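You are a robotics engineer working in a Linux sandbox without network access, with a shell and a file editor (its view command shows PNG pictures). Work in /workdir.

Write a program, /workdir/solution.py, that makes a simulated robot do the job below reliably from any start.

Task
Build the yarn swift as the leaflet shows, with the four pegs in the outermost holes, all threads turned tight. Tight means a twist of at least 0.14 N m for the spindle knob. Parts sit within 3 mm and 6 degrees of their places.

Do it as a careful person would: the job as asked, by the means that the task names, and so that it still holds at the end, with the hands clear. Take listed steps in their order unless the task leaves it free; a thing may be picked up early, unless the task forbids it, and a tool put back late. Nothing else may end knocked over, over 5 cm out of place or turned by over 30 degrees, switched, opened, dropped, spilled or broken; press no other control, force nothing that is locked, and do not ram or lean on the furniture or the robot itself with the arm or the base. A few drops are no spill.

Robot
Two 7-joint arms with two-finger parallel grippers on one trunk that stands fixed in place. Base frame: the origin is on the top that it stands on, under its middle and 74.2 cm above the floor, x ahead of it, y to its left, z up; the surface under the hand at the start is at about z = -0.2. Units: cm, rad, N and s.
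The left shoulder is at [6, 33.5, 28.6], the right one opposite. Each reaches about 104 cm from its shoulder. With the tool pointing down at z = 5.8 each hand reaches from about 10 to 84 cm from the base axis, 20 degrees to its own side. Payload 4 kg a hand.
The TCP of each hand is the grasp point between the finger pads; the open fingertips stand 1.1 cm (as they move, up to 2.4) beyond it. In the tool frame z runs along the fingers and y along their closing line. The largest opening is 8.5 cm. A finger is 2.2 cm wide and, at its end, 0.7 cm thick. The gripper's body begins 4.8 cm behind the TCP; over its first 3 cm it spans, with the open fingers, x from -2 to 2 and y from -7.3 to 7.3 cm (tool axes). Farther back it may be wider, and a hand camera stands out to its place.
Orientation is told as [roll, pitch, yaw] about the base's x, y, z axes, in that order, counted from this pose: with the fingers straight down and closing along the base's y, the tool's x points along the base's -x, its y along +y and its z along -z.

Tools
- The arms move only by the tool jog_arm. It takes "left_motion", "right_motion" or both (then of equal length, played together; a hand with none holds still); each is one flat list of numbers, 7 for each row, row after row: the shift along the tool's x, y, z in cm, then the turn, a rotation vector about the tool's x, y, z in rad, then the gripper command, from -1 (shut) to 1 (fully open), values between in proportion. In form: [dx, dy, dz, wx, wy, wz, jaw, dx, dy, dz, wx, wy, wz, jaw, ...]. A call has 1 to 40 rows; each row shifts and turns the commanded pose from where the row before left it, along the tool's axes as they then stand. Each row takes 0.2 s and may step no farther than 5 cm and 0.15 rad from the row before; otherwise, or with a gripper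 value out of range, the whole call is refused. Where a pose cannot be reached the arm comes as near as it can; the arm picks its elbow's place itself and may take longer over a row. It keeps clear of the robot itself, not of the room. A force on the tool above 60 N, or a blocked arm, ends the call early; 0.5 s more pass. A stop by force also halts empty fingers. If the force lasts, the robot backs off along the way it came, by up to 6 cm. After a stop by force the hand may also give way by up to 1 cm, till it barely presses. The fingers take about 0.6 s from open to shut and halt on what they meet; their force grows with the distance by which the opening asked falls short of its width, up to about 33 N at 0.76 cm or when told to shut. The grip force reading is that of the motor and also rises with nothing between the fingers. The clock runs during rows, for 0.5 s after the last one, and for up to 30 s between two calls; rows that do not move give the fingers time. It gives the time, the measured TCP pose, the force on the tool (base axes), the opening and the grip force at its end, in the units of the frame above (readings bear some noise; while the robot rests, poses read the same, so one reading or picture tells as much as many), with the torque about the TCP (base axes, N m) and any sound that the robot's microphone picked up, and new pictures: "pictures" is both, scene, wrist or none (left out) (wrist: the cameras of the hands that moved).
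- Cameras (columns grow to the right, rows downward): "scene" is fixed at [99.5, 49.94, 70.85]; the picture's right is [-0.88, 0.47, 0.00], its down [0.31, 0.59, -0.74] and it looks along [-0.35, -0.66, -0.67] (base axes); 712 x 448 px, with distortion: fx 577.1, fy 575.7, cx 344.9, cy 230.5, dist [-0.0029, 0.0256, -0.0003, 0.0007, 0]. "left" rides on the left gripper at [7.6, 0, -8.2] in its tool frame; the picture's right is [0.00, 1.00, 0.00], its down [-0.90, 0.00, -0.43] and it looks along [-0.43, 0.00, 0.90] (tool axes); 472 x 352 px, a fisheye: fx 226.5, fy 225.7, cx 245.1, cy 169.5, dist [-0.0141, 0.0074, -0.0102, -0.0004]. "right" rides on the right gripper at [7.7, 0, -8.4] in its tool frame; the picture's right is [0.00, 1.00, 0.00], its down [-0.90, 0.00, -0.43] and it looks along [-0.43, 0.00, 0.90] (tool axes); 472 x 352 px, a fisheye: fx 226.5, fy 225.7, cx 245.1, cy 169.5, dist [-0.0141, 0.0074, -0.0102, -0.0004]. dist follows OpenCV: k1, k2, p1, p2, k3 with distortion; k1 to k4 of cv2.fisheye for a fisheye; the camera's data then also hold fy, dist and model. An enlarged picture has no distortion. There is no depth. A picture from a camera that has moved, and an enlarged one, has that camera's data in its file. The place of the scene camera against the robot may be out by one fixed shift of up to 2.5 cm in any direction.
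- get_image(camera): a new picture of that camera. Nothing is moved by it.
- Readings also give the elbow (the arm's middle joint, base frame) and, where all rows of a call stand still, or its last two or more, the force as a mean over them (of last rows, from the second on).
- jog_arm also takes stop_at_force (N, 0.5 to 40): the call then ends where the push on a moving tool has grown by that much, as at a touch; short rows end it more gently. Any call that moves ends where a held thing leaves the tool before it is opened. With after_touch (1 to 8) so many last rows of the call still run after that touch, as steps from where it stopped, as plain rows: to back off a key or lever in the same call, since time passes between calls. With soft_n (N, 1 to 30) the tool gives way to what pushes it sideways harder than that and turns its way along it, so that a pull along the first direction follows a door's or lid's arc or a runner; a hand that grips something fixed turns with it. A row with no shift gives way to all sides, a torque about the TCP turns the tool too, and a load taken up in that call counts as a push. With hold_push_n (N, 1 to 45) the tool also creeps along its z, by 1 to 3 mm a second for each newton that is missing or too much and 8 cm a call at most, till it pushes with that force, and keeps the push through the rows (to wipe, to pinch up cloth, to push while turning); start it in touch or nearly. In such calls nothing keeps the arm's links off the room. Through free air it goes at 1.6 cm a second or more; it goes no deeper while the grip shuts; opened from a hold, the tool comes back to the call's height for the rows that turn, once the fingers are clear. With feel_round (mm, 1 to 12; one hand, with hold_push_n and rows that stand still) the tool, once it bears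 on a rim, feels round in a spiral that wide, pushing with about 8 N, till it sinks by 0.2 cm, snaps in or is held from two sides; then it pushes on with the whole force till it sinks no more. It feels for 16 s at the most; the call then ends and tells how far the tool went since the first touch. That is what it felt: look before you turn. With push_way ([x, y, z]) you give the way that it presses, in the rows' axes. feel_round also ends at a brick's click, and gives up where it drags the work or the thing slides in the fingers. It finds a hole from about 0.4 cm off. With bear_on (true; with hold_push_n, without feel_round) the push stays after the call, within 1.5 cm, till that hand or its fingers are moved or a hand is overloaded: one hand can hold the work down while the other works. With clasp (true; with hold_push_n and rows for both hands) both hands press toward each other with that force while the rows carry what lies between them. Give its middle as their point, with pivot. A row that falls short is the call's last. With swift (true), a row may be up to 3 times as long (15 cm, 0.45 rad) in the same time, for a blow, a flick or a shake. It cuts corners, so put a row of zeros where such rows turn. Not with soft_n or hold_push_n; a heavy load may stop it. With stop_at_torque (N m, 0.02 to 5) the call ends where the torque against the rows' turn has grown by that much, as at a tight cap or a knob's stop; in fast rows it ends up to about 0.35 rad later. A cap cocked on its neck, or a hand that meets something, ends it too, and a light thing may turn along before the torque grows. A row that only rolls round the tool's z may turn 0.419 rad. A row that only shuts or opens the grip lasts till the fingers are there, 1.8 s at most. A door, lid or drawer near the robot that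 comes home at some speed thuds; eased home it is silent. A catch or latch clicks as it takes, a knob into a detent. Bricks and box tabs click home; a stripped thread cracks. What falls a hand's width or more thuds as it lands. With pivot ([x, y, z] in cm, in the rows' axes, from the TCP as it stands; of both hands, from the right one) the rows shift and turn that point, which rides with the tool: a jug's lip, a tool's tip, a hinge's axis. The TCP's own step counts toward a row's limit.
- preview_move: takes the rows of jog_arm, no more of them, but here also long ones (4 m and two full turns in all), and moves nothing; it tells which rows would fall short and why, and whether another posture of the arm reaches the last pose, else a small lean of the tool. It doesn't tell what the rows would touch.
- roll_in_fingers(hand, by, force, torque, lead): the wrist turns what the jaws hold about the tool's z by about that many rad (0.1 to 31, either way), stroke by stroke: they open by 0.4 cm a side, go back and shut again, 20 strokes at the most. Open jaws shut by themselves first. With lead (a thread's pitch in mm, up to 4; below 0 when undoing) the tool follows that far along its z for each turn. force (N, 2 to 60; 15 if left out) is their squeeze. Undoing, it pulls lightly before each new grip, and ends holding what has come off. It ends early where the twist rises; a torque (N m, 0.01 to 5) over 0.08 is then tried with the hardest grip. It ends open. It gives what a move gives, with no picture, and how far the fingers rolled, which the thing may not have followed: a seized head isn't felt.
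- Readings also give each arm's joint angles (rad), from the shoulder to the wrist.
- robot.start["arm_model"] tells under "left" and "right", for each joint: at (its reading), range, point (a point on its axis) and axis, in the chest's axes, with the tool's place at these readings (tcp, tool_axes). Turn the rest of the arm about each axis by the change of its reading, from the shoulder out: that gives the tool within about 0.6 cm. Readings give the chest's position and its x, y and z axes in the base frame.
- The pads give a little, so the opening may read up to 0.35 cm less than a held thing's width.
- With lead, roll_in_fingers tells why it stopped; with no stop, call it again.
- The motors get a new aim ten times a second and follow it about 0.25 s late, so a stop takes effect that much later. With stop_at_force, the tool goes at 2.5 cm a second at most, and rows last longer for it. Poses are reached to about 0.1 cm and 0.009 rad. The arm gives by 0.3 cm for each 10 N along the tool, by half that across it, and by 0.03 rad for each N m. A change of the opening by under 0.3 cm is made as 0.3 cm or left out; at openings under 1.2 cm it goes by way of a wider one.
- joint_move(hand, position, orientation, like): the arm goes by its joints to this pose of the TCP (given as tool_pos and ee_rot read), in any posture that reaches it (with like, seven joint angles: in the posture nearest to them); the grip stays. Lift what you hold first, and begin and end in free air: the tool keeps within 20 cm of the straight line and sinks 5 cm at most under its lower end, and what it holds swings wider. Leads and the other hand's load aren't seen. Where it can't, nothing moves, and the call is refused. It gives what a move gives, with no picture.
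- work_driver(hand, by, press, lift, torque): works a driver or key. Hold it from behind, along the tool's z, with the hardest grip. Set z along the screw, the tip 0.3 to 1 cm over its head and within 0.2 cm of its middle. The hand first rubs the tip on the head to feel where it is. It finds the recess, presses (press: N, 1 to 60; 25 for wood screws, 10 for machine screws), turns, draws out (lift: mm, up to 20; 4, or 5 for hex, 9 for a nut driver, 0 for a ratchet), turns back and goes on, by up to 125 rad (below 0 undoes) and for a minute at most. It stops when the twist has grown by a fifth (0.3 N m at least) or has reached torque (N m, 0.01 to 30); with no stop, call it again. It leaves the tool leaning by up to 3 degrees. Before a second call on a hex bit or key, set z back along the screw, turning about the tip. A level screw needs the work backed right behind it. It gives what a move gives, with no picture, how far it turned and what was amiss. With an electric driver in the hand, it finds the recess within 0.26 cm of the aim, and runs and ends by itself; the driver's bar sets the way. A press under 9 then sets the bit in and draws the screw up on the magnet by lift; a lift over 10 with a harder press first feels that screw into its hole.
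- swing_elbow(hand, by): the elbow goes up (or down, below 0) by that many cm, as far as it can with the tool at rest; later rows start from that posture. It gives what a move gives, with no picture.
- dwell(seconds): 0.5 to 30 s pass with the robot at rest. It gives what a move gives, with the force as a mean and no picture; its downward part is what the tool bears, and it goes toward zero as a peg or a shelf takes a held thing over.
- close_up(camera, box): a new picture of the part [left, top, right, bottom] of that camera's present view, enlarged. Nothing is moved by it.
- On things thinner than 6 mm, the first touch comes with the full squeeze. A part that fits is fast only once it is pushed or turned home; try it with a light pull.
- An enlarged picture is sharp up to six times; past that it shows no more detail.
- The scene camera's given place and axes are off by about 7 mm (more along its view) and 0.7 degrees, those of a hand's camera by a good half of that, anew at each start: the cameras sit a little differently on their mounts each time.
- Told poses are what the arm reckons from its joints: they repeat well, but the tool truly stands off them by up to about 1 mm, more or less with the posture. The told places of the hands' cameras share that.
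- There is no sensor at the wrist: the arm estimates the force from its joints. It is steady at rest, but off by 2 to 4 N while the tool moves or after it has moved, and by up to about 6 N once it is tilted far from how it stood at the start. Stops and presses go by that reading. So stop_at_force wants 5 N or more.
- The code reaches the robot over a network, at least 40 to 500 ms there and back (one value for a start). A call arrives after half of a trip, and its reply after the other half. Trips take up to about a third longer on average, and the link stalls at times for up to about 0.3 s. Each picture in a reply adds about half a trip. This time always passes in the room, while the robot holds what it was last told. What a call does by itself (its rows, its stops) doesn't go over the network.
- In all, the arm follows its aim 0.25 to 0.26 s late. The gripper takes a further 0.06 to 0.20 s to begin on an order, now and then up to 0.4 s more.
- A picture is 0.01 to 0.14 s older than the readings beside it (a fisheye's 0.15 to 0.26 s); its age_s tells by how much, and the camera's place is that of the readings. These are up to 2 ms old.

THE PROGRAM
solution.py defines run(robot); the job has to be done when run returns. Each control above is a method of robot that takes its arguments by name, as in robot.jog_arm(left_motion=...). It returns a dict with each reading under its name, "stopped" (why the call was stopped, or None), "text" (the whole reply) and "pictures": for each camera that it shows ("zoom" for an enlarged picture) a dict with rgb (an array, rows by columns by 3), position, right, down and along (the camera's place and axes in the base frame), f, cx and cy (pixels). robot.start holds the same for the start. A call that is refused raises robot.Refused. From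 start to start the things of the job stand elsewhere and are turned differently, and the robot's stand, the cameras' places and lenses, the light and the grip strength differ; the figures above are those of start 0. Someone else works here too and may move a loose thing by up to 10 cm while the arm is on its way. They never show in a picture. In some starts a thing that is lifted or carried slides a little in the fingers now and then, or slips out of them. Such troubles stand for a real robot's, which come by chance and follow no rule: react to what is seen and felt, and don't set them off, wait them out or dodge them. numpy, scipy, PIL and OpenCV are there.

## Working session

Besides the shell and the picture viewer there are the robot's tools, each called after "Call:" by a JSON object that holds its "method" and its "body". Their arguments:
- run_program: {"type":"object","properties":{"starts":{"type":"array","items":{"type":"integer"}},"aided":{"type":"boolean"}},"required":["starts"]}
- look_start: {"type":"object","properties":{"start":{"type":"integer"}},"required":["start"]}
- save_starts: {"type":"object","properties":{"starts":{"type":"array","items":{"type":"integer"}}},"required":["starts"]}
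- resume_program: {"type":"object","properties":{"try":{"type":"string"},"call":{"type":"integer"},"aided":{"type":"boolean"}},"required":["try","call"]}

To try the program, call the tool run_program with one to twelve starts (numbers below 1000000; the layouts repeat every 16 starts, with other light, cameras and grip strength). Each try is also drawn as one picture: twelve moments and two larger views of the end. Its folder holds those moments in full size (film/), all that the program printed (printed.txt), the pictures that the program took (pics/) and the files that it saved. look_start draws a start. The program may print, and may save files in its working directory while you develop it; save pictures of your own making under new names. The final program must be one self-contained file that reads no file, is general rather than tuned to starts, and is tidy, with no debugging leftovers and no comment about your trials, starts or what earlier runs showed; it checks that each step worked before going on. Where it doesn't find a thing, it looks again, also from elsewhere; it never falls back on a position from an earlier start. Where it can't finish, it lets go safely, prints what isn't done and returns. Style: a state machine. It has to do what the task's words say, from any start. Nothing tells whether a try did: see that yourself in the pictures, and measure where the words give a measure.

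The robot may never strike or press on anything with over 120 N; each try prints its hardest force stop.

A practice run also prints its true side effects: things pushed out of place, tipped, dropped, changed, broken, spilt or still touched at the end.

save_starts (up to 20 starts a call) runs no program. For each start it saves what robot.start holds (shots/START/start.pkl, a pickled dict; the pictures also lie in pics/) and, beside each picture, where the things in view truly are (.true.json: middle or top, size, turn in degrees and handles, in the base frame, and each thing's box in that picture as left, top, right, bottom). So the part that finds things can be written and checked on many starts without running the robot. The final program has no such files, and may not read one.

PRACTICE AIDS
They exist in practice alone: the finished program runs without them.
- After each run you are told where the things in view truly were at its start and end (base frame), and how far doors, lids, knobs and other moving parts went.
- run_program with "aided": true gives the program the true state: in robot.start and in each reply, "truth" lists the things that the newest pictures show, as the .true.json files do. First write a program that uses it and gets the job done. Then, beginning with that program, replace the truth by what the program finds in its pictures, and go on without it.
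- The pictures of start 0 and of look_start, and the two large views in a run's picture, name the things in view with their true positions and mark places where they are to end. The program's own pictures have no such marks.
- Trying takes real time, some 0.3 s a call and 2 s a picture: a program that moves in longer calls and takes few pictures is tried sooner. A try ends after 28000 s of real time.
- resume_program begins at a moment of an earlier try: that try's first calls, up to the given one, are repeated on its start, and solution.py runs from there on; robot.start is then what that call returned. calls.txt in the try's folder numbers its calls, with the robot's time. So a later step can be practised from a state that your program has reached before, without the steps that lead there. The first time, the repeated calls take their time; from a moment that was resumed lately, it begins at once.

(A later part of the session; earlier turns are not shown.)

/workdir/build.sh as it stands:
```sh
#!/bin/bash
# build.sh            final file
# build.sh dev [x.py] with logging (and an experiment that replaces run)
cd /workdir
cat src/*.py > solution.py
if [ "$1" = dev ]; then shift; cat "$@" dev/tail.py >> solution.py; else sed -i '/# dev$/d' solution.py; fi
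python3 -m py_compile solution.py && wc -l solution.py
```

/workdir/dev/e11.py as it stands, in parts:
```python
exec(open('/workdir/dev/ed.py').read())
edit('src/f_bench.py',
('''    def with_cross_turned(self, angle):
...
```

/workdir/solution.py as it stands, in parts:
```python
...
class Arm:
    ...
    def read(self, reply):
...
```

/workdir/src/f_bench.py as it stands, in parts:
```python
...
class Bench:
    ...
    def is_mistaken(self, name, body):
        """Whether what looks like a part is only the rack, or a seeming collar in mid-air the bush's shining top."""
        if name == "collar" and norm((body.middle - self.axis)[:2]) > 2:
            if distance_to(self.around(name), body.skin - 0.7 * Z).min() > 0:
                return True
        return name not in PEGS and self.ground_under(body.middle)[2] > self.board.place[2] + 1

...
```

```bash
cd /workdir && sed -n 260,503p src/h_job.py
```

```text
                arm.screw(axis, arm.twist(arm.aim) + WRIST_RANGE, 0.135, stop_at_torque=0.19)
            arm.screw(axis, 0.13, 0.04)
            # The torque reading has an offset, which shows once the fingers are open.
            torque = arm.steady_torque()
            note("stroke", round(arm.twist(arm.aim), 2), round(arm.roll, 2), arm.tool[:3, 3] - place, arm.gap)  # dev
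            arm.move(opening=self.plan.opening)
            torque -= arm.steady_torque()
            note("torque", round(torque, 2))  # dev
            if snug and torque > TIGHT:
                self.crew.trace_turn()
                self.goal = self.bench.parts["knob"].pose = self.bench.seats("knob")[0]
                return self.check
            # While the wrist has room the pads go back into the same flutes, else it winds back.
            room = arm.twist(arm.aim) + WRIST_RANGE + 0.7 * (torque > SNUG)
            grip = tool_pose(place, split(arm.aim)[0] if room > 0.3 else wound_up)
            # Bearing down has left the commanded pose too low, so that is set right at a height.
            arm.move(shifted(arm.aim, 1.2 * Z), shifted(grip, 1.2 * Z), rest=1)
            arm.aim = arm.tool
            arm.go(grip)
            arm.move(opening=0)
            if arm.gap < grip_width(self.bench.kit["knob"]) - 0.6:
                raise Setback("it is no longer on the spindle")
        raise Setback("it doesn't get tight")

    def check(self):
        """See that the part sits in its place."""
        bench, name, body = self.bench, self.name, self.bench.parts[self.name]
        views = self.crew.close_ups(body)
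        seen = seat = body.at(self.host_in(views).pose @ self.goal)
        for doubt in (0.7, 0.15):
            seen = fit(seen, views, (0.05, 0.05, doubt), 0.03 * doubt * Z, bench.without(name))
        note("check", seen.middle - seat.middle, round(colour_match(kind_of(name), seen, views), 2), round(seen.support, 2))  # dev
        if seen.support * colour_match(kind_of(name), seen, views) < 0.7 * SURE:
            raise Setback("it isn't in its place")
        if not seat.place[2] - 0.5 < seen.place[2] < max(seat.place[2], body.place[2]) + 0.3:
            bench.parts[name] = seen
            raise Setback("it doesn't sit right")
        bench.fitted.append(name)
        return self.choose

    def recover(self):
        """Take stock of the hand after a setback."""
        arm = self.arm
        if arm.load and self.holding():
            return self.replan
        if arm.load:
            over_seat = self.plan.final and norm((self.held.pose - self.goal)[:2, 3]) < 0.6
            if not over_seat:
                self.goal = shifted(self.held.pose, (self.bench.board.place[2] - self.held.skin[:, 2].min()) * Z)
            self.let_go()
            return self.check if over_seat and self.name != "knob" else self.choose
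        if arm.opening == 0:
            arm.move(opening=self.plan.opening)
        arm.untangle()
        return self.survey if not self.bench else self.take_stock if self.views else self.choose

    def replan(self):
        """Find a new way for a part that is still held: to its place or, for a new grip, aside."""
        arm, bench, name = self.arm, self.bench, self.name
        self.crew.locate_swift()
        persist = self.plan.final and self.tries[name] % 3 > 0
        for final in (True,) * persist + (False,) + (True,) * self.plan.final:
            for goal in bench.seats(name) if final else bench.lay_bys(name):
                ends = [goal @ turn for turn in symmetries(name, arm.load.shape)]
                _, best, opening = best_stance(arm, [shifted(end, 0.25 * Z) for end in ends], inverse(arm.load.pose),
                                               bench.relief(), self.width, leeway(final))
                if best is not None:
                    self.goal, self.drift, self.plan.final, self.plan.opening = ends[best], pose(), final, opening
                    return self.align if final else self.lay_down
        return self.set_down

    def set_down(self):
        """Put the part on whatever is under it."""
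        self.arm.move(shifted(self.arm.aim, -20 * Z), step=0.5, stop_at_force=6)
        self.goal = self.held.pose
        self.let_go()
        return self.choose

    def review(self):
        """See that the cross stands as in the leaflet, and that all pegs are still in it."""
        bench = self.bench
        self.name, self.plan = "cross", plan_turn(self.crew.arms, bench, bench.cross, bench.turn_home())
        if self.plan and self.tries[self.name] < 2:
            return self.turn
        for name in PEGS:
            seat = bench.parts[name]
            seen = measure("peg", seat, self.crew.close_ups(seat), bench.around(name), (0.5, 0.15))
            if seen.support < 0.7 * SURE or norm(seen.middle - seat.middle) > 1.5:
                bench.fitted.remove(name)
                raise Setback(f"{name} has come out")
        return self.finish

    def finish(self):
        self.crew.travel(self.arm, self.arm.rest_pose())
        print("The swift is built.")
        return None

    def give_up(self):
        """Say what is left, put down what is held and take the hand away."""
        arm, troubles = self.arm, suppress(Setback, self.robot.Refused)
        print("Not done: " + ", ".join(self.left_to_do() or ["the last check"]))
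        with troubles:
            if arm.load and self.holding():
                self.plan.final = False
                self.replan()()
        with troubles:
            if arm.load and self.holding():
                self.set_down()
            arm.move(opening=max(arm.opening, arm.gap + 1.5))
            arm.move(shifted(arm.aim, max(0, 26 - arm.aim[2, 3]) * Z))

    # ---- what the states share

    @property
    def arm(self):
        return self.crew.active

    @property
    def held(self):
        """The held part in the base frame."""
        return self.arm.load.at(self.arm.tool @ self.arm.load.pose)

    @property
    def width(self):
        """The held part's width between the pads."""
        return grip_width(self.arm.load.shape, self.arm.load.pose[1, :3])

    def left_to_do(self):
        return [name for name in (*STACK, *PEGS) if not self.bench or name not in self.bench.fitted]

    def due(self):
        """The parts that may be fitted next: the pegs go in any order."""
        names = self.left_to_do()
        return names if names[0] in PEGS else names[:1]

    def turn_back(self):
        """The angle by which the swift has to turn to stand as at first."""
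        return wrap(rotvec(self.stance @ inverse(self.bench.parts["base"].pose))[2], np.pi)

    def arrange(self, state, planner, *best_turn):
        """Plan for a state. Returns it, or the turning of the cross if that has to come first, or None."""
        for angle in (*best_turn, 0, 0.4, -0.4, 0.8, -0.8, 0.6, -0.6, 1.0, -1.0):
            turn = plan_turn(self.crew.arms, self.bench, self.bench.cross, angle)
            move = (turn or angle == 0) and planner(self.bench.with_turned(self.bench.cross, angle))
            if move:
                self.plan = turn or move
                note("plan", self.name, round(angle, 2), self.plan.arm.side, self.plan.final, round(self.plan.cost, 1), self.plan.pick[:3, 3], self.plan.put[:3, 3])  # dev
                return self.turn if turn else state
        return None

    def hover(self):
        """Bring the open hand over the plan's first pose."""
        plan = self.plan
        hand = np.vstack([*hand_skin(WIDE_OPEN), *hand_skin(plan.opening)])
        rise = self.bench.relief().lift(apply(plan.pick, hand), 2.0, 1.6)
        self.crew.travel(plan.arm, shifted(plan.pick, rise * way_out(plan.pick)))

    def descend(self):
        arm, pick, up = self.arm, self.plan.pick, way_out(self.plan.pick)
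        arm.go(shifted(pick, (arm.aim - pick)[:3, 3] @ up * up), opening=self.plan.opening)
        arm.move(pick, step=0.5, rest=3, stop_at_force=10)
        if norm((arm.tool - pick)[:3, 3]) > 0.4:
            raise Setback("the fingers didn't get down to it")

    def over(self, height):
        """The tool's pose with the held part that high over its goal."""
        return shifted(self.drift @ self.goal @ inverse(self.arm.load.pose), height * Z)

    def height(self):
        return (self.arm.tool - self.over(0.0))[2, 3]

    def mouth(self):
        """Where the part has to go on or in: the spindle's tip, or the top of a peg's hole."""
        tip = apply(self.bench.parts["base"].pose, self.bench.kit["spindle"].top * Z)
        return apply(self.drift, self.goal[:3, 3] if self.name in PEGS else tip)

    def clearance(self):
        """How high over its goal the held part is clear of that."""
        return self.mouth()[2] - self.arm.load.at(self.drift @ self.goal).skin[:, 2].min()

    def holding(self):
        return -0.45 < self.arm.gap - self.width < 0.9

    def feel_load(self):
        if not self.holding():
            raise Setback("it isn't in the fingers")

    def let_go(self):
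        self.arm.move(opening=max(self.plan.opening, self.arm.gap + 0.7, 2 * self.arm.load.shape.half[1] + 0.5))
        self.bench.parts[self.name], self.arm.load = self.arm.load.at(self.goal), None

    def load_in(self, views):
        """The held part as the views show it. It can slide along the pads and turn between them."""
        before, views = self.arm.load, [view.in_hand() for view in views]
        down = unit(0.05 * Z - self.arm.tool[2, :3] * (1, 0, 1))
        fingers, pinch = finger_bodies(self.width + 0.06), pose(1.5 * Z, swing(Z, down))

        def settle(start, sideways, downward):
            load = fit(start, views, (sideways, 0.1, downward), (0.01, downward / 4, 0.01), fingers, pinch)
            return fit(load, views, (0.15, 0.1, 0.15), (0.01, 0.04, 0.01), fingers, pinch)

        def credit(load):
            change = norm(load.middle - before.middle) + 2 * norm(rotvec(load.pose @ inverse(before.pose)))
            return load.support / (1 + 0.3 * min(change, 1))

        found = [settle(before, *doubts) for doubts in ((0.15, 0.15), (0.02, 0.6), (0.6, 0.6))]
        if likeliest(found).support < SURE:
            found += [settle(before.at(pinch @ pose((x, 0, z), turn * Y) @ inverse(pinch) @ before.pose), 0.4, 0.4)
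                      for x, z, turn in product((-1, 0, 1), (0, 1), (-0.4, -0.2, 0, 0.2, 0.4))]
        load = max(found, key=credit)
        note("load", load.place - before.place, rotvec(load.pose @ inverse(before.pose)), round(load.support, 2))  # dev
        return load if load.support > 0.7 * SURE else before

    def host_in(self, views):
        """What the part goes onto, as one body whose pose is how the views show it to have moved."""
        host, about = self.bench.host(self.name, self.goal), pose(self.mouth())
        others = [body for body in self.bench.without() if body not in host.shape.bodies]
        for doubt in (0.5, 0.15):
            host = fit(host, views, (doubt, doubt, 0.2), doubt / 15 * Z, others, host.pose @ about)
        note("host", apply(host.pose, about[:3, 3]) - about[:3, 3], rotvec(host.pose), round(host.support, 2))  # dev
        if host.support < 0.7 * SURE:
            raise Setback("its seat isn't where it was")
        return host

    def drift_in(self, views):
        """How far the views show the goal to be from where it was thought to be."""
        bench, host = self.bench, self.host_in(views)
        if self.name in PEGS:
            return host.pose
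        spindle = Body(bench.kit["spindle"], host.pose @ bench.parts["base"].pose)
        axis = fit(spindle, views, 0.06, 0, [host]).place
        note("tip", axis - spindle.place)  # dev
        drift = shifted(host.pose, axis - spindle.place)
        if self.name != "pale arm":
            return drift
        dark = fit(bench.joined(["dark arm"]).at(drift), views, 0.15, 0.03 * Z, about=pose(axis))
        note("dark", rotvec(dark.pose @ inverse(drift)), round(dark.support, 2))  # dev
        if dark.support < 0.8 * SURE:
            raise Setback("the dark arm has turned")
        return turn_about(axis, rotvec(dark.pose @ inverse(drift))) @ drift


def run(robot):
    Job(robot).run()
```

```bash
cd /workdir && python3 - <<'E'
p='src/f_bench.py'
s=open(p).read()
s=s.replace('"""Whether what looks like a part is only the rack, or a seeming collar in mid-air the bush\'s shining top."""',
 '"""Whether a find is only the rack or, in the case of a collar that rests on nothing, the bush\'s shining top."""')
open(p,'w').write(s)
E
./build.sh && awk 'length>130' solution.py; grep -n 'note(\|# dev\|_S\[' solution.py; cp solution.py bak/solution_068.py; rm -rf bak/src_068; cp -r src bak/src_068; python3 -m pyflakes solution.py 2>&1 | head
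```

```text
2131 solution.py
python3.13: No module named pyflakes
```

Call:
{"method": "run_program", "body": {"starts": [574,584,585,586,587,588,589,590,591,592,593,594]}}

```text
start 574: the program ran to its end; ended at 1028 s after 500 calls; force stops 0; side effects: none; picture: runs/068_start574/film.png
truly, at the start (base frame, cm): cross foot middle [68.0, -36.4, 1.6], turned 90.0 degrees; spacer bush middle [63.5, -27.3, 2.0], turned 80.0 degrees; dark swift arm middle [53.4, -31.1, 1.6], turned 90.0 degrees; pale swift arm middle [46.4, -31.1, 1.6], turned 90.0 degrees; nylon collar middle [61.3, -14.1, 1.2], turned -64.0 degrees; yarn peg middle [67.9, 22.7, 6.4], turned 90.0 degrees; yarn peg middle [61.3, 22.7, 6.4], turned 90.0 degrees; yarn peg middle [54.7, 22.8, 6.4], turned 90.0 degrees; yarn peg middle [48.1, 22.8, 6.4], turned 90.0 degrees; spindle knob middle [73.2, -27.7, 1.7], turned 34.0 degrees; yarn swift leaflet middle [27.7, -31.4, 13.6], turned 93.0 degrees; duster middle [40.5, 43.7, 1.3], its own corners [[46.2, 41.6, 1.0], [45.7, 49.8, -0.2], [32.4, 37.2, -0.2], [37.6, 30.0, 0.0]], 32% lying open; yarn swift project board middle [57.8, -12.3, 1.2], turned 90.0 degrees; swift base middle [57.9, 1.8, 5.0], turned 90.0 degrees
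truly, at the end (base frame, cm): cross foot middle [58.0, 1.7, 1.6], turned 178.0 degrees; spacer bush middle [58.0, 1.7, 3.9], turned 76.0 degrees; dark swift arm middle [58.1, 1.7, 6.2], turned -47.0 degrees; pale swift arm middle [58.1, 1.8, 6.1], turned 43.0 degrees; nylon collar middle [58.1, 1.8, 7.6], turned -19.0 degrees; yarn peg middle [46.5, 14.1, 10.9], turned 43.0 degrees; yarn peg middle [70.4, 13.4, 10.9], turned 58.0 degrees; yarn peg middle [45.7, -9.8, 10.9], turned 13.0 degrees; yarn peg middle [69.7, -10.7, 10.9], turned 88.0 degrees; spindle knob middle [58.0, 1.7, 9.3], turned 4.0 degrees; duster middle [40.5, 43.7, 1.3], its own corners [[46.2, 41.6, 1.0], [45.7, 49.8, -0.2], [32.4, 37.2, -0.2], [37.6, 30.0, 0.0]], 32% lying open; yarn swift leaflet middle [27.7, -31.4, 13.6], turned 93.0 degrees; purple band t-shirt middle [38.9, -71.7, 4.1], its own corners (two of the hem, then the upper outer ends) [[52.0, -71.8, 0.2], [38.2, -74.2, -0.1], [49.3, -59.5, -0.1], [46.8, -78.2, -0.1]], the middle of its top edge [26.1, -68.8, 0.3], 13% lying open
The swift is built.

start 584: the program ran to its end; ended at 1212 s after 582 calls; force stops 0; side effects: none; picture: runs/068_start584/film.png
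truly, at the start (base frame, cm): cross foot middle [76.6, -3.9, 0.6], turned -89.0 degrees; spacer bush middle [64.7, -0.4, 1.4], turned -126.0 degrees; dark swift arm middle [54.3, -22.2, 1.0], turned 91.0 degrees; pale swift arm middle [47.0, -10.8, 1.0], turned -94.0 degrees; nylon collar middle [62.7, -31.5, 0.5], turned 172.0 degrees; yarn peg middle [69.9, 36.3, 5.7], turned 90.0 degrees; yarn peg middle [63.3, 36.3, 5.7], turned 90.0 degrees; yarn peg middle [56.8, 36.3, 5.7], turned 90.0 degrees; yarn peg middle [50.3, 36.4, 5.7], turned 90.0 degrees; spindle knob middle [68.1, -11.0, 1.1], turned 73.0 degrees; yarn swift leaflet middle [27.4, -16.8, 12.7], turned 99.0 degrees; swift base middle [60.1, 15.7, 4.4], turned 90.0 degrees; yarn swift project board middle [60.1, 1.7, 0.5], turned 90.0 degrees; duster middle [42.5, 57.6, 0.6], its own corners [[48.2, 55.6, 0.4], [47.6, 63.8, -0.8], [34.4, 51.1, -0.8], [39.6, 43.9, -0.6]], 32% lying open
truly, at the end (base frame, cm): cross foot middle [60.2, 15.7, 1.0], turned 180.0 degrees; spacer bush middle [60.2, 15.7, 3.2], turned -46.0 degrees; dark swift arm middle [60.2, 15.7, 5.5], turned 134.0 degrees; pale swift arm middle [60.2, 15.7, 5.5], turned 45.0 degrees; nylon collar middle [60.2, 15.7, 6.9], turned -146.0 degrees; yarn peg middle [48.5, 27.7, 10.1], turned 119.0 degrees; yarn peg middle [72.2, 27.4, 10.1], turned 60.0 degrees; yarn peg middle [48.3, 3.9, 10.1], turned -16.0 degrees; yarn peg middle [72.0, 3.7, 10.1], turned 104.0 degrees; spindle knob middle [60.2, 15.7, 8.5], turned 131.0 degrees; purple band t-shirt middle [41.5, -57.8, 3.5], its own corners (two of the hem, then the upper outer ends) [[54.6, -57.9, -0.4], [40.7, -60.3, -0.7], [51.8, -45.6, -0.8], [49.4, -64.2, -0.8]], the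 middle of its top edge [28.7, -54.9, -0.4], 13% lying open; duster middle [42.5, 57.6, 0.6], its own corners [[48.2, 55.6, 0.4], [47.6, 63.8, -0.8], [34.4, 51.1, -0.8], [39.6, 43.9, -0.6]], 32% lying open
The swift is built.

start 585: the program ran to its end; ended at 1185 s after 526 calls; force stops 0; side effects: none; picture: runs/068_start585/film.png
truly, at the start (base frame, cm): cross foot middle [80.2, -20.7, 1.8], turned -56.0 degrees; spacer bush middle [65.9, -17.2, 2.2], turned 13.0 degrees; dark swift arm middle [60.0, -23.3, 1.8], turned 135.0 degrees; pale swift arm middle [54.9, -28.5, 1.8], turned 135.0 degrees; nylon collar middle [55.9, 1.1, 1.3], turned -45.0 degrees; yarn peg middle [30.7, 26.6, 6.7], turned 135.0 degrees; yarn peg middle [25.9, 21.7, 6.7], turned 135.0 degrees; yarn peg middle [21.1, 16.8, 6.7], turned 135.0 degrees; yarn peg middle [16.2, 12.0, 6.7], turned 135.0 degrees; spindle knob middle [52.0, -7.6, 1.9], turned 18.0 degrees; yarn swift leaflet middle [36.3, -39.8, 12.5], turned 130.0 degrees; swift base middle [38.9, 4.0, 5.3], turned 135.0 degrees; yarn swift project board middle [49.3, -6.4, 1.3], turned 135.0 degrees
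truly, at the end (base frame, cm): cross foot middle [38.8, 4.0, 1.8], turned -131.0 degrees; spacer bush middle [38.8, 4.0, 4.1], turned 87.0 degrees; dark swift arm middle [38.9, 4.0, 6.5], turned -177.0 degrees; pale swift arm middle [38.8, 4.0, 6.5], turned -88.0 degrees; nylon collar middle [38.9, 4.0, 7.9], turned -26.0 degrees; yarn peg middle [38.2, 21.5, 11.4], turned 92.0 degrees; yarn peg middle [21.3, 3.2, 11.4], turned 78.0 degrees; yarn peg middle [56.4, 4.7, 11.4], turned 62.0 degrees; yarn peg middle [39.5, -13.6, 11.3], turned 3.0 degrees; spindle knob middle [38.9, 3.9, 9.7], turned -114.0 degrees; yarn swift leaflet middle [36.3, -39.8, 12.5], turned 130.0 degrees
The swift is built.

start 586: the program ran to its end; ended at 1336 s after 580 calls; force stops 0; side effects: none; picture: runs/068_start586/film.png
truly, at the start (base frame, cm): cross foot middle [67.4, -26.7, 1.2], turned 87.0 degrees; spacer bush middle [70.0, -3.7, 1.6], turned -48.0 degrees; dark swift arm middle [51.7, -17.7, 1.2], turned 89.0 degrees; pale swift arm middle [46.2, -20.3, 1.2], turned 87.0 degrees; nylon collar middle [61.5, -21.0, 0.7], turned -95.0 degrees; yarn peg middle [70.2, 32.0, 5.9], turned 87.0 degrees; yarn peg middle [63.6, 32.3, 5.9], turned 87.0 degrees; yarn peg middle [57.1, 32.7, 5.9], turned 87.0 degrees; yarn peg middle [50.5, 33.0, 5.9], turned 87.0 degrees; spindle knob middle [61.1, -30.1, 1.3], turned -79.0 degrees; yarn swift leaflet middle [27.9, -21.3, 11.6], turned 92.0 degrees; swift base middle [59.2, 11.7, 4.5], turned 87.0 degrees; yarn swift project board middle [58.4, -2.3, 0.7], turned 87.0 degrees; duster middle [43.9, 54.6, 0.8], its own corners [[49.6, 52.2, 0.5], [49.4, 60.4, -0.6], [35.5, 48.4, -0.6], [40.3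, 41.0, -0.5]], 32% lying open
truly, at the end (base frame, cm): cross foot middle [59.7, 11.2, 1.2], turned 176.0 degrees; spacer bush middle [59.7, 11.2, 3.4], turned -19.0 degrees; dark swift arm middle [59.7, 11.2, 5.7], turned -49.0 degrees; pale swift arm middle [59.7, 11.2, 5.6], turned -140.0 degrees; nylon collar middle [59.7, 11.2, 7.1], turned -68.0 degrees; yarn peg middle [48.7, 24.0, 10.3], turned 41.0 degrees; yarn peg middle [72.6, 22.2, 10.3], turned 55.0 degrees; yarn peg middle [46.9, 0.3, 10.3], turned 26.0 degrees; yarn peg middle [70.7, -1.5, 10.3], turned 101.0 degrees; spindle knob middle [59.7, 11.2, 8.7], turned 34.0 degrees; purple band t-shirt middle [36.7, -60.7, 3.7], its own corners (two of the hem, then the upper outer ends) [[49.7, -61.5, -0.3], [35.8, -63.1, -0.5], [47.6, -49.0, -0.6], [44.2, -67.5, -0.6]], the middle of its top edge [24.0, -57.1, -0.2], 13% lying open; duster middle [43.9, 54.6, 0.8], its own corners [[49.6, 52.2, 0.5], [49.4, 60.4, -0.6], [35.5, 48.4, -0.6], [40.3, 41.0, -0.5]], 32% lying open; yarn swift leaflet middle [27.9, -21.3, 11.6], turned 92.0 degrees
The swift is built.

start 587: the program ran to its end; ended at 1109 s after 494 calls; force stops 0; side effects: wj amp knob on the floor; picture: runs/068_start587/film.png
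truly, at the start (base frame, cm): cross foot middle [69.0, -27.5, 1.1], turned 95.0 degrees; spacer bush middle [63.3, -25.4, 1.5], turned 112.0 degrees; dark swift arm middle [50.7, -5.9, 1.1], turned -84.0 degrees; pale swift arm middle [46.4, -24.3, 1.1], turned 95.0 degrees; nylon collar middle [72.8, -15.0, 0.7], turned 158.0 degrees; yarn peg middle [62.8, 32.7, 6.0], turned 95.0 degrees; yarn peg middle [56.1, 32.1, 6.0], turned 95.0 degrees; yarn peg middle [49.4, 31.4, 6.0], turned 95.0 degrees; yarn peg middle [42.7, 30.8, 6.0], turned 95.0 degrees; spindle knob middle [61.3, -15.5, 1.2], turned 126.0 degrees; yarn swift leaflet middle [25.9, -23.8, 12.3], turned 103.0 degrees; swift base middle [54.8, 10.4, 4.6], turned 95.0 degrees; yarn swift project board middle [56.1, -4.0, 0.7], turned 95.0 degrees; duster middle [33.3, 50.0, 0.7], its own corners [[39.3, 48.5, 0.4], [37.9, 56.6, -0.7], [25.9, 42.7, -0.7], [31.8, 36.1, -0.5]], 32% lying open
truly, at the end (base frame, cm): cross foot middle [54.9, 10.4, 1.1], turned 4.0 degrees; spacer bush middle [54.9, 10.4, 3.5], turned -176.0 degrees; dark swift arm middle [54.9, 10.4, 5.8], turned -42.0 degrees; pale swift arm middle [55.0, 10.5, 5.8], turned 48.0 degrees; nylon collar middle [55.0, 10.5, 7.2], turned 171.0 degrees; yarn peg middle [42.1, 22.0, 10.6], turned 63.0 degrees; yarn peg middle [66.6, 23.4, 10.6], turned 48.0 degrees; yarn peg middle [43.3, -2.4, 10.6], turned -27.0 degrees; yarn peg middle [67.8, -1.2, 10.6], turned 18.0 degrees; spindle knob middle [54.9, 10.4, 8.9], turned 108.0 degrees; purple band t-shirt middle [43.3, -65.0, 3.6], its own corners (two of the hem, then the upper outer ends) [[56.3, -63.8, -0.3], [42.8, -67.5, -0.6], [52.4, -51.8, -0.7], [51.8, -70.6, -0.7]], the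 middle of its top edge [30.3, -63.3, -0.3], 13% lying open; duster middle [33.3, 50.0, 0.7], its own corners [[39.3, 48.5, 0.4], [37.9, 56.6, -0.7], [25.9, 42.7, -0.7], [31.8, 36.1, -0.5]], 32% lying open; yarn swift leaflet middle [25.9, -23.8, 12.3], turned 103.0 degrees
The swift is built.

start 588: the program ran to its end; ended at 1152 s after 571 calls; force stops 0; side effects: none; picture: runs/068_start588/film.png
truly, at the start (base frame, cm): cross foot middle [72.8, -4.4, 1.0], turned 91.0 degrees; spacer bush middle [70.8, 11.7, 1.8], turned 38.0 degrees; dark swift arm middle [65.3, 2.8, 1.4], turned 93.0 degrees; pale swift arm middle [45.0, -1.9, 1.4], turned 85.0 degrees; nylon collar middle [59.9, -8.4, 0.9], turned 32.0 degrees; yarn peg middle [65.4, 45.3, 6.1], turned 91.0 degrees; yarn peg middle [58.8, 45.2, 6.1], turned 91.0 degrees; yarn peg middle [52.2, 45.1, 6.1], turned 91.0 degrees; yarn peg middle [45.7, 45.0, 6.1], turned 91.0 degrees; spindle knob middle [53.0, -18.4, 1.5], turned -148.0 degrees; yarn swift leaflet middle [22.1, 0.6, 12.3], turned 73.0 degrees; swift base middle [55.8, 24.3, 4.8], turned 91.0 degrees; yarn swift project board middle [56.0, 10.2, 0.9], turned 91.0 degrees; duster middle [37.6, 66.0, 1.0], its own corners [[43.4, 64.0, 0.8], [42.8, 72.1, -0.4], [29.7, 59.3, -0.4], [35.0, 52.2, -0.2]], 32% lying open
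truly, at the end (base frame, cm): cross foot middle [56.0, 24.1, 1.4], turned 2.0 degrees; dark swift arm middle [56.0, 24.1, 5.9], turned -44.0 degrees; pale swift arm middle [56.0, 24.1, 5.9], turned -134.0 degrees; nylon collar middle [55.9, 24.1, 7.3], turned 62.0 degrees; yarn peg middle [67.6, 36.3, 10.6], turned 92.0 degrees; yarn peg middle [43.7, 35.8, 10.6], turned 91.0 degrees; yarn peg middle [68.2, 12.4, 10.6], turned 106.0 degrees; yarn peg middle [44.3, 11.9, 10.6], turned 136.0 degrees; spindle knob middle [56.0, 24.1, 9.0], turned -113.0 degrees; purple band t-shirt middle [38.2, -49.5, 3.9], its own corners (two of the hem, then the upper outer ends) [[51.2, -49.4, 0.0], [37.4, -52.0, -0.3], [48.3, -37.1, -0.4], [46.2, -55.8, -0.4]], the middle of its top edge [25.3, -46.8, 0.0], 13% lying open; duster middle [37.6, 66.0, 1.0], its own corners [[43.4, 64.0, 0.8], [42.8, 72.1, -0.4], [29.7, 59.3, -0.4], [35.0, 52.2, -0.2]], 32% lying open; swift base middle [56.0, 24.1, 4.8], turned 90.0 degrees
The swift is built.

start 589: the program ran to its end; ended at 1280 s after 597 calls; force stops 0; side effects: none; picture: runs/068_start589/film.png
truly, at the start (base frame, cm): cross foot middle [66.9, -27.3, 1.4], turned 81.0 degrees; spacer bush middle [75.4, -10.2, 1.0], turned -83.0 degrees; dark swift arm middle [52.6, -16.5, 1.4], turned 88.0 degrees; pale swift arm middle [45.6, -16.2, 1.4], turned 88.0 degrees; nylon collar middle [62.1, 0.4, 0.9], turned 119.0 degrees; yarn peg middle [68.5, 36.2, 6.1], turned 88.0 degrees; yarn peg middle [62.0, 36.5, 6.1], turned 88.0 degrees; yarn peg middle [55.5, 36.7, 6.1], turned 88.0 degrees; yarn peg middle [49.0, 36.9, 6.1], turned 88.0 degrees; spindle knob middle [59.9, -15.4, 1.5],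 turned -94.0 degrees; yarn swift leaflet middle [22.1, -4.1, 13.1], turned 101.0 degrees; yarn swift project board middle [57.5, 2.0, 0.9], turned 88.0 degrees; swift base middle [58.0, 15.9, 4.7], turned 88.0 degrees
truly, at the end (base frame, cm): cross foot middle [58.1, 16.0, 1.4], turned -4.0 degrees; dark swift arm middle [58.1, 16.0, 5.9], turned 129.0 degrees; pale swift arm middle [58.1, 16.0, 5.9], turned -141.0 degrees; nylon collar middle [58.1, 16.0, 7.2], turned 131.0 degrees; yarn peg middle [47.5, 28.9, 10.5], turned 129.0 degrees; yarn peg middle [71.0, 26.6, 10.5], turned 114.0 degrees; yarn peg middle [45.1, 5.4, 10.5], turned 39.0 degrees; yarn peg middle [68.7, 3.1, 10.5], turned 114.0 degrees; spindle knob middle [58.1, 16.0, 8.9], turned -52.0 degrees; purple band t-shirt middle [36.8, -56.8, 3.9], its own corners (two of the hem, then the upper outer ends) [[49.9, -57.4, 0.0], [35.9, -59.3, -0.3], [47.5, -45.0, -0.4], [44.5, -63.5, -0.4]], the middle of its top edge [24.1, -53.5, 0.0], 13% lying open; duster middle [41.9, 58.5, 1.0], its own corners [[47.6, 56.3, 0.8], [47.3, 64.4, -0.4], [33.6, 52.3, -0.4], [38.6, 44.9, -0.2]], 32% lying open
The swift is built.

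start 590: the program ran to its end; ended at 1065 s after 514 calls; force stops 0; side effects: none; picture: runs/068_start590/film.png
truly, at the start (base frame, cm): cross foot middle [68.0, -36.4, 1.6], turned 90.0 degrees; spacer bush middle [63.5, -27.3, 2.0], turned 80.0 degrees; dark swift arm middle [53.4, -31.1, 1.6], turned 90.0 degrees; pale swift arm middle [46.4, -31.1, 1.6], turned 90.0 degrees; nylon collar middle [61.3, -14.1, 1.2], turned -64.0 degrees; yarn peg middle [67.9, 22.7, 6.4], turned 90.0 degrees; yarn peg middle [61.3, 22.7, 6.4], turned 90.0 degrees; yarn peg middle [54.7, 22.8, 6.4], turned 90.0 degrees; yarn peg middle [48.1, 22.8, 6.4], turned 90.0 degrees; spindle knob middle [73.2, -27.7, 1.7], turned 34.0 degrees; yarn swift leaflet middle [27.7, -31.4, 13.6], turned 93.0 degrees; yarn swift project board middle [57.8, -12.3, 1.2], turned 90.0 degrees; swift base middle [57.9, 1.8, 5.0], turned 90.0 degrees; duster middle [40.5, 43.7, 1.3], its own corners [[46.2, 41.6, 1.0], [45.7, 49.8, -0.2], [32.4, 37.2, -0.2], [37.6, 30.0, 0.0]], 32% lying open
truly, at the end (base frame, cm): cross foot middle [58.1, 1.8, 1.6], turned -178.0 degrees; spacer bush middle [58.1, 1.8, 3.9], turned 154.0 degrees; dark swift arm middle [58.1, 1.9, 6.2], turned -45.0 degrees; pale swift arm middle [58.1, 1.9, 6.1], turned 45.0 degrees; nylon collar middle [58.1, 1.9, 7.6], turned -111.0 degrees; yarn peg middle [70.0, 13.9, 10.9], turned 91.0 degrees; yarn peg middle [46.0, 13.8, 10.9], turned 16.0 degrees; yarn peg middle [70.2, -10.1, 10.9], turned 44.0 degrees; yarn peg middle [46.1, -10.2, 10.9], turned 107.0 degrees; spindle knob middle [58.1, 1.8, 9.3], turned 9.0 degrees; duster middle [40.5, 43.7, 1.3], its own corners [[46.2, 41.6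, 1.0], [45.7, 49.8, -0.2], [32.4, 37.2, -0.2], [37.6, 30.0, 0.0]], 32% lying open; yarn swift leaflet middle [27.7, -31.4, 13.6], turned 93.0 degrees; purple band t-shirt middle [38.9, -71.7, 4.1], its own corners (two of the hem, then the upper outer ends) [[52.0, -71.8, 0.2], [38.2, -74.2, -0.1], [49.3, -59.5, -0.1], [46.8, -78.2, -0.1]], the middle of its top edge [26.1, -68.8, 0.3], 13% lying open
The swift is built.

start 591: the program ran to its end; ended at 1142 s after 491 calls; force stops 0; side effects: none; picture: runs/068_start591/film.png
truly, at the start (base frame, cm): cross foot middle [70.2, -17.9, 1.4], turned 97.0 degrees; spacer bush middle [61.4, 8.1, 1.8], turned -30.0 degrees; dark swift arm middle [54.3, -14.3, 1.4], turned 97.0 degrees; pale swift arm middle [46.9, -15.2, 1.4], turned 97.0 degrees; nylon collar middle [59.1, 2.0, 0.9], turned 162.0 degrees; yarn peg middle [62.6, 43.8, 6.3], turned 97.0 degrees; yarn peg middle [55.7, 43.0, 6.3], turned 97.0 degrees; yarn peg middle [48.8, 42.2, 6.3], turned 97.0 degrees; yarn peg middle [41.9, 41.4, 6.3], turned 97.0 degrees; spindle knob middle [59.9, -11.2, 1.5], turned -33.0 degrees; swift base middle [54.7, 20.7, 4.9], turned 97.0 degrees; yarn swift leaflet middle [19.3, -4.1, 12.9], turned 101.0 degrees; yarn swift project board middle [56.5, 5.9, 0.9], turned 97.0 degrees
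truly, at the end (base frame, cm): cross foot middle [54.9, 20.7, 1.4], turned 8.0 degrees; dark swift arm middle [54.9, 20.7, 6.1], turned 142.0 degrees; pale swift arm middle [54.9, 20.7, 6.1], turned -128.0 degrees; nylon collar middle [54.9, 20.7, 7.6], turned -177.0 degrees; yarn peg middle [66.0, 34.7, 11.1], turned 66.0 degrees; yarn peg middle [40.9, 31.8, 11.1], turned 67.0 degrees; yarn peg middle [69.0, 9.6, 11.1], turned 112.0 degrees; yarn peg middle [43.8, 6.7, 11.1], turned 67.0 degrees; spindle knob middle [54.9, 20.7, 9.4], turned 9.0 degrees; purple band t-shirt middle [44.9, -55.3, 3.8], its own corners (two of the hem, then the upper outer ends) [[57.9, -53.9, -0.2], [44.4, -57.8, -0.4], [53.7, -42.0, -0.5], [53.5, -60.8, -0.5]], the middle of its top edge [31.8, -53.9, -0.1], 13% lying open; duster middle [32.5, 59.5, 0.9], its own corners [[38.5, 58.1, 0.6], [37.0, 66.1, -0.5], [25.3, 52.0, -0.5], [31.3, 45.5, -0.4]], 32% lying open
The swift is built.

start 592: the program ran to its end; ended at 1259 s after 600 calls; force stops 0; side effects: none; picture: runs/068_start592/film.png
truly, at the start (base frame, cm): cross foot middle [76.2, -40.5, 1.6], turned 97.0 degrees; spacer bush middle [70.6, -10.2, 2.1], turned -25.0 degrees; dark swift arm middle [51.5, -20.7, 1.7], turned 90.0 degrees; pale swift arm middle [44.9, -25.6, 1.7], turned 94.0 degrees; nylon collar middle [68.0, -24.9, 1.2], turned -100.0 degrees; yarn peg middle [65.9, 24.7, 6.6], turned 93.0 degrees; yarn peg middle [59.1, 24.3, 6.6], turned 93.0 degrees; yarn peg middle [52.2, 23.9, 6.6], turned 93.0 degrees; yarn peg middle [45.4, 23.5, 6.6], turned 93.0 degrees; spindle knob middle [60.9, -38.3, 1.8], turned -6.0 degrees; yarn swift leaflet middle [24.7, -30.4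, 12.9], turned 85.0 degrees; yarn swift project board middle [57.8, -12.2, 1.2], turned 93.0 degrees; swift base middle [56.9, 2.5, 5.2], turned 93.0 degrees
truly, at the end (base frame, cm): cross foot middle [57.4, 3.0, 1.7], turned -177.0 degrees; spacer bush middle [57.4, 3.1, 4.1], turned -20.0 degrees; dark swift arm middle [57.5, 3.0, 6.4], turned -42.0 degrees; pale swift arm middle [57.4, 3.1, 6.4], turned 48.0 degrees; nylon collar middle [57.5, 3.1, 7.9], turned -71.0 degrees; yarn peg middle [44.3, 14.8, 11.3], turned 33.0 degrees; yarn peg middle [69.3, 16.1, 11.3], turned 123.0 degrees; yarn peg middle [45.7, -10.0, 11.3], turned 19.0 degrees; yarn peg middle [70.5, -8.7, 11.3], turned 47.0 degrees; spindle knob middle [57.4, 3.0, 9.6], turned -28.0 degrees; duster middle [36.9, 42.6, 1.3], its own corners [[42.8, 40.9, 1.0], [41.7, 49.1, -0.2], [29.2, 35.6, -0.2], [34.9, 28.7, 0.0]], 32% lying open; purple band t-shirt middle [42.9, -72.7, 4.1], its own corners (two of the hem, then the upper outer ends) [[55.9, -71.9, 0.2], [42.2, -75.2, -0.1], [52.4, -59.8, -0.1], [51.1, -78.6, -0.1]], the middle of its top edge [29.9, -70.6, 0.3], 13% lying open; yarn swift leaflet middle [24.7, -30.4, 12.9], turned 85.0 degrees
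The swift is built.

start 593: the program ran to its end; ended at 1112 s after 562 calls; force stops 0; side effects: none; picture: runs/068_start593/film.png
truly, at the start (base frame, cm): cross foot middle [69.9, -28.3, 1.2], turned 78.0 degrees; spacer bush middle [56.2, -13.5, 1.5], turned -63.0 degrees; dark swift arm middle [50.8, -20.2, 1.2], turned 86.0 degrees; pale swift arm middle [43.7, -19.7, 1.2], turned 86.0 degrees; nylon collar middle [56.9, -6.3, 0.7], turned -49.0 degrees; yarn peg middle [68.7, 32.6, 5.9], turned 86.0 degrees; yarn peg middle [62.1, 33.0, 5.9], turned 86.0 degrees; yarn peg middle [55.5, 33.5, 5.9], turned 86.0 degrees; yarn peg middle [49.0, 34.0, 5.9], turned 86.0 degrees; spindle knob middle [72.1, -11.0, 1.0], turned 67.0 degrees; swift base middle [57.4, 12.4, 4.5], turned 86.0 degrees; yarn swift leaflet middle [23.3, -4.4, 12.8], turned 90.0 degrees; yarn swift project board middle [56.4, -1.7, 0.7], turned 86.0 degrees; duster middle [42.7, 55.3, 0.8], its own corners [[48.3, 52.9, 0.5], [48.3, 61.1, -0.7], [34.2, 49.4, -0.7], [38.9, 41.8, -0.5]], 32% lying open
truly, at the end (base frame, cm): cross foot middle [57.4, 12.4, 1.2], turned -4.0 degrees; dark swift arm middle [57.4, 12.4, 5.7], turned 131.0 degrees; pale swift arm middle [57.4, 12.4, 5.7], turned 40.0 degrees; nylon collar middle [57.4, 12.4, 7.1], turned -34.0 degrees; yarn peg middle [46.3, 25.3, 10.4], turned 96.0 degrees; yarn peg middle [70.3, 23.4, 10.4], turned 56.0 degrees; yarn peg middle [44.4, 1.5, 10.4], turned -19.0 degrees; yarn peg middle [68.5, -0.4, 10.4], turned 101.0 degrees; spindle knob middle [57.4, 12.4, 8.8], turned 80.0 degrees; duster middle [42.7, 55.3, 0.8], its own corners [[48.3, 52.9, 0.5], [48.3, 61.1, -0.7], [34.2,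 49.4, -0.7], [38.9, 41.8, -0.5]], 32% lying open; purple band t-shirt middle [33.7, -59.8, 3.6], its own corners (two of the hem, then the upper outer ends) [[46.7, -60.7, -0.3], [32.7, -62.2, -0.6], [44.8, -48.3, -0.6], [41.1, -66.7, -0.6]], the middle of its top edge [21.1, -56.0, -0.2], 13% lying open
dark arm: stopped in row 5 (left hand): the held thing left the tool; the commanded pose is now the measured one
knob: stopped in row 6 (right hand): the held thing left the tool; the commanded pose is now the measured one
The swift is built.

start 594: the program ran to its end; ended at 870 s after 372 calls; force stops 0; side effects: none; picture: runs/068_start594/film.png
truly, at the start (base frame, cm): cross foot middle [67.6, -18.8, 1.1], turned 92.0 degrees; spacer bush middle [53.0, -23.0, 1.4], turned 92.0 degrees; dark swift arm middle [53.4, 5.9, 1.1], turned 85.0 degrees; pale swift arm middle [46.0, -12.6, 1.1], turned 85.0 degrees; nylon collar middle [64.6, 7.2, 0.6], turned 50.0 degrees; yarn peg middle [71.4, 39.5, 5.8], turned 85.0 degrees; yarn peg middle [64.8, 40.0, 5.8], turned 85.0 degrees; yarn peg middle [58.3, 40.5, 5.8], turned 85.0 degrees; yarn peg middle [51.7, 41.1, 5.8], turned 85.0 degrees; spindle knob middle [59.2, -13.2, 1.2], turned -66.0 degrees; yarn swift leaflet middle [22.7, -3.9, 12.0], turned 77.0 degrees; swift base middle [59.9, 19.4, 4.4], turned 85.0 degrees; duster middle [45.6, 62.4, 0.7], its own corners [[51.2, 59.9, 0.4], [51.3, 68.1, -0.8], [37.1, 56.5, -0.8], [41.7, 48.9, -0.6]], 32% lying open; yarn swift project board middle [58.8, 5.3, 0.6], turned 85.0 degrees
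truly, at the end (base frame, cm): cross foot middle [66.5, -11.0, 1.1], turned 85.0 degrees; spacer bush middle [53.0, -23.0, 1.4], turned 92.0 degrees; dark swift arm middle [53.6, 6.0, 1.1], turned 85.0 degrees; pale swift arm middle [46.0, -12.6, 1.1], turned 85.0 degrees; nylon collar middle [64.6, 7.2, 0.6], turned 50.0 degrees; yarn peg middle [71.4, 39.5, 5.8], turned 85.0 degrees; yarn peg middle [64.8, 40.0, 5.8], turned 85.0 degrees; yarn peg middle [58.3, 40.5, 5.8], turned 85.0 degrees; yarn peg middle [51.7, 41.1, 5.8], turned 85.0 degrees; spindle knob middle [59.2, -13.2, 1.2], turned -66.0 degrees; duster middle [45.6, 62.4, 0.7], its own corners [[51.2, 59.9, 0.4], [51.3, 68.1, -0.8], [37.1, 56.5, -0.8], [41.7, 48.9, -0.6]], 32% lying open; yarn swift project board middle [58.8, 5.3, 0.6], turned 85.0 degrees
dark arm: stopped in row 4 (left hand): the held thing left the tool; the commanded pose is now the measured one
cross foot: it doesn't go on in this grip
cross foot: it doesn't go on in this grip
cross foot: it doesn't go on in this grip
cross foot: it doesn't go on in this grip
Not done: cross foot, bush, dark arm, pale arm, collar, knob, peg 1, peg 2, peg 3, peg 4
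```

```bash
cd /workdir && ls runs/068_start594 && ls runs/068_start594/pics | wc -l && cat runs/068_start594/printed.txt && head -c 1500 runs/068_start594/calls.txt && cat dev/frompics.py && cat dev/resume.py && cat dev/tail.py
```

```text
calls.txt
film
film.png
pics
printed.txt
solution.py
252
dark arm: stopped in row 4 (left hand): the held thing left the tool; the commanded pose is now the measured one
cross foot: it doesn't go on in this grip
cross foot: it doesn't go on in this grip
cross foot: it doesn't go on in this grip
cross foot: it doesn't go on in this grip
Not done: cross foot, bush, dark arm, pale arm, collar, knob, peg 1, peg 2, peg 3, peg 4
1 5.7 s jog_arm
2 5.9 s get_image
3 11.7 s jog_arm
4 11.9 s get_image
5 16.9 s jog_arm
6 21.2 s jog_arm
7 21.4 s get_image
8 24.2 s jog_arm
9 24.4 s get_image
10 27.0 s jog_arm
11 27.2 s get_image
12 29.8 s jog_arm
13 30.0 s get_image
14 32.8 s jog_arm
15 33.0 s get_image
16 39.4 s jog_arm
17 43.1 s jog_arm
18 43.3 s get_image
19 45.9 s jog_arm
20 46.1 s get_image
21 48.8 s jog_arm
22 49.0 s get_image
23 51.6 s jog_arm
24 51.9 s get_image
25 54.7 s jog_arm
26 54.9 s get_image
27 67.4 s jog_arm
28 67.6 s get_image
29 70.3 s jog_arm
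30 70.5 s get_image
31 73.2 s jog_arm
32 73.4 s get_image
33 86.8 s jog_arm
34 87.0 s close_up
35 89.2 s jog_arm
36 89.4 s close_up
37 106.5 s jog_arm
38 106.7 s close_up
39 108.9 s jog_arm
40 109.1 s close_up
41 117.4 s jog_arm
42 117.6 s close_up
43 119.8 s jog_arm
44 120.0 s close_up
45 133.4 s jog_arm
46 133.6 s close_up
47 135.9 s jog_arm
48 136.1 s close_up
49 147.4 s jog_arm
50 147.6 s close_up
51 149.8 s jog_arm
52 150.0 s close_up
53 164.8 s jog_arm
54 165.0 s close_up
55 167.2 s jog_arm
56 167.4 s close_up
57 179.8 s jog_arm
58 180.0 s close_up
59 182.3 s jog_arm
60 182.5 s close_up
61 187.5 s jog_arm
62 187.7 s close_up
63 190.0 s jog_arm
64 190.2 s close_up
65 197.7 s jog_arm
66 197.9 s close_up
67 200.1 s jog_arm
68 200.3 s close_up
69 211.0 s jog_arm
70 216.0 s jog_arm
71 216.2 s get_image
72 217.4 s jog_arm
73 220.1 s jog_arm
74 221.4 s jog_arm
75 222.8 s jog_arm
76 224.1 s jog_arm
77 225.4 s jog_arm
78 226.6 s jog_arm
79 229.1 s jog_import os
MOUNT=pose((7.65,0,-8.3),Rotation.from_matrix(np.column_stack([(0,1,0),(-.9,0,-.43),(-.43,0,.9)])).as_matrix())
def pic(f,fix=np.eye(4),cast=0.):
    c=json.load(open(f)); c['rgb']=np.array(Image.open(f[:-4]+'png'))[...,:3]
    v=View(c,fix,np.eye(4),8.5,None,cast); v.tool=v.told@inverse(MOUNT); v.n=int(os.path.basename(f).split('_')[0]); return v
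def files(d,pat): return sorted(glob.glob(f'/workdir/runs/{d}/pics/*{pat}.json'),key=lambda f:int(os.path.basename(f).split('_')[0]))
def setup(d):
    st=int(d.split('start')[1]); T=truth(st%16); B,s=tboard(T); K=kit(s); cal={}
    for h in('left','right'):
        V=[pic(f) for f in files(d,h)[:7]]; fix,z=calibrate(V[2:7],Body(K['board'],B))
        cast=np.zeros(3); cast[1:]=V[0].colour_at(apply(V[0].tool,np.vstack([b.core for b in finger_bodies(8.5)[2:]])))[1:]-FINGER_TINT
        cal[h]=fix,cast
    b=Bench(Body(K['board'],B),s); b.parts={NAMES[t['name']]:tbody(t,K) for t in T if t['name'] in NAMES and 'peg' not in t['name']}
    b.parts['base']=b.parts['base'].at(pose(at_height(b.parts['base'].place,B[2,3]),b.parts['base'].pose[:3,:3]))
    return b,cal


import pickle
def restored(robot, run, i):
    """the job as it was at call i of a logged run, on a live robot"""
    d = '/workdir/runs/' + run
    start, log = pickle.load(open(d + '/log.pkl', 'rb')); S = pickle.load(open(d + '/snap.pkl', 'rb')); del log
    s = S[max(k for k in S if k <= i)][1]; now = robot.start; robot.start = start; j = Job(robot)
    b = j.bench = j.crew.bench = Bench(Body(kit(s['scale'])['board'], s['board']), s['scale'])
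    b.parts = {n: Body(b.kit[kind_of(n)], p) for n, p in s['parts'].items()}; b.fitted = list(s['fitted']); A = {a.side: a for a in j.crew.arms}
    for h in A:
        vars(A[h]).update(s['arms'][h])
        if h + '_tool_pos' in now: A[h].read(now); A[h].aim = A[h].tool
    j.crew.active = A[s['active']]; j.name, j.goal, j.drift = s['name'], s['goal'], s['drift']
    if s['plan']: j.plan = Plan(**dict(s['plan'], arm=A[s['plan']['arm']]))
    if s['load'] is not None: j.arm.load = Body(b.kit[kind_of(j.name)], s['load'])
    return j
def go_on(j, state):
    j.survey = getattr(j, state); j.run()


# ---- dev only
import pickle as _pk, time as _tm, traceback as _tb
np.set_printoptions(precision=3, suppress=True, linewidth=200)
class _Logged:
    def __init__(s, robot):
        s._r = robot; s.start = robot.start; s.Refused = robot.Refused; s.log = []; s.tag=''
    def __getstate__(s): return {}
    def __setstate__(s, d): pass
    def __getattr__(s, name):
        if name.startswith('_'): raise AttributeError(name)
        f = getattr(s._r, name)
        def call(**kw):
            r = f(**kw); s.log.append((name, kw, r, s.tag)); return r
        return call
def snapshot(j):
    b=j.bench; p=j.plan
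    return b and dict(name=j.name,board=b.board.pose,scale=b.scale,parts={n:x.pose.copy() for n,x in b.parts.items()},fitted=list(b.fitted),active=j.crew.active.side,
        arms={a.side:{k:getattr(a,k) for k in('fix','aim','tool','gap','opening','roll','joints')} for a in j.crew.arms},
        plan=p and dict(vars(p),arm=p.arm.side),load=j.arm.load and j.arm.load.pose,goal=j.goal,drift=j.drift)
_S = {}
_run = run
def run(robot):
    L = _Logged(robot); t = _tm.time()
    try: _run(L)
    finally:
        _pk.dump(_S, open('snap.pkl', 'wb'))
        _pk.dump((L.start, L.log), open('log.pkl', 'wb'))
        print('real', round(_tm.time() - t), 'cpu', round(_tm.process_time()), 'calls', len(L.log), 'from', round(t) % 10000)
```

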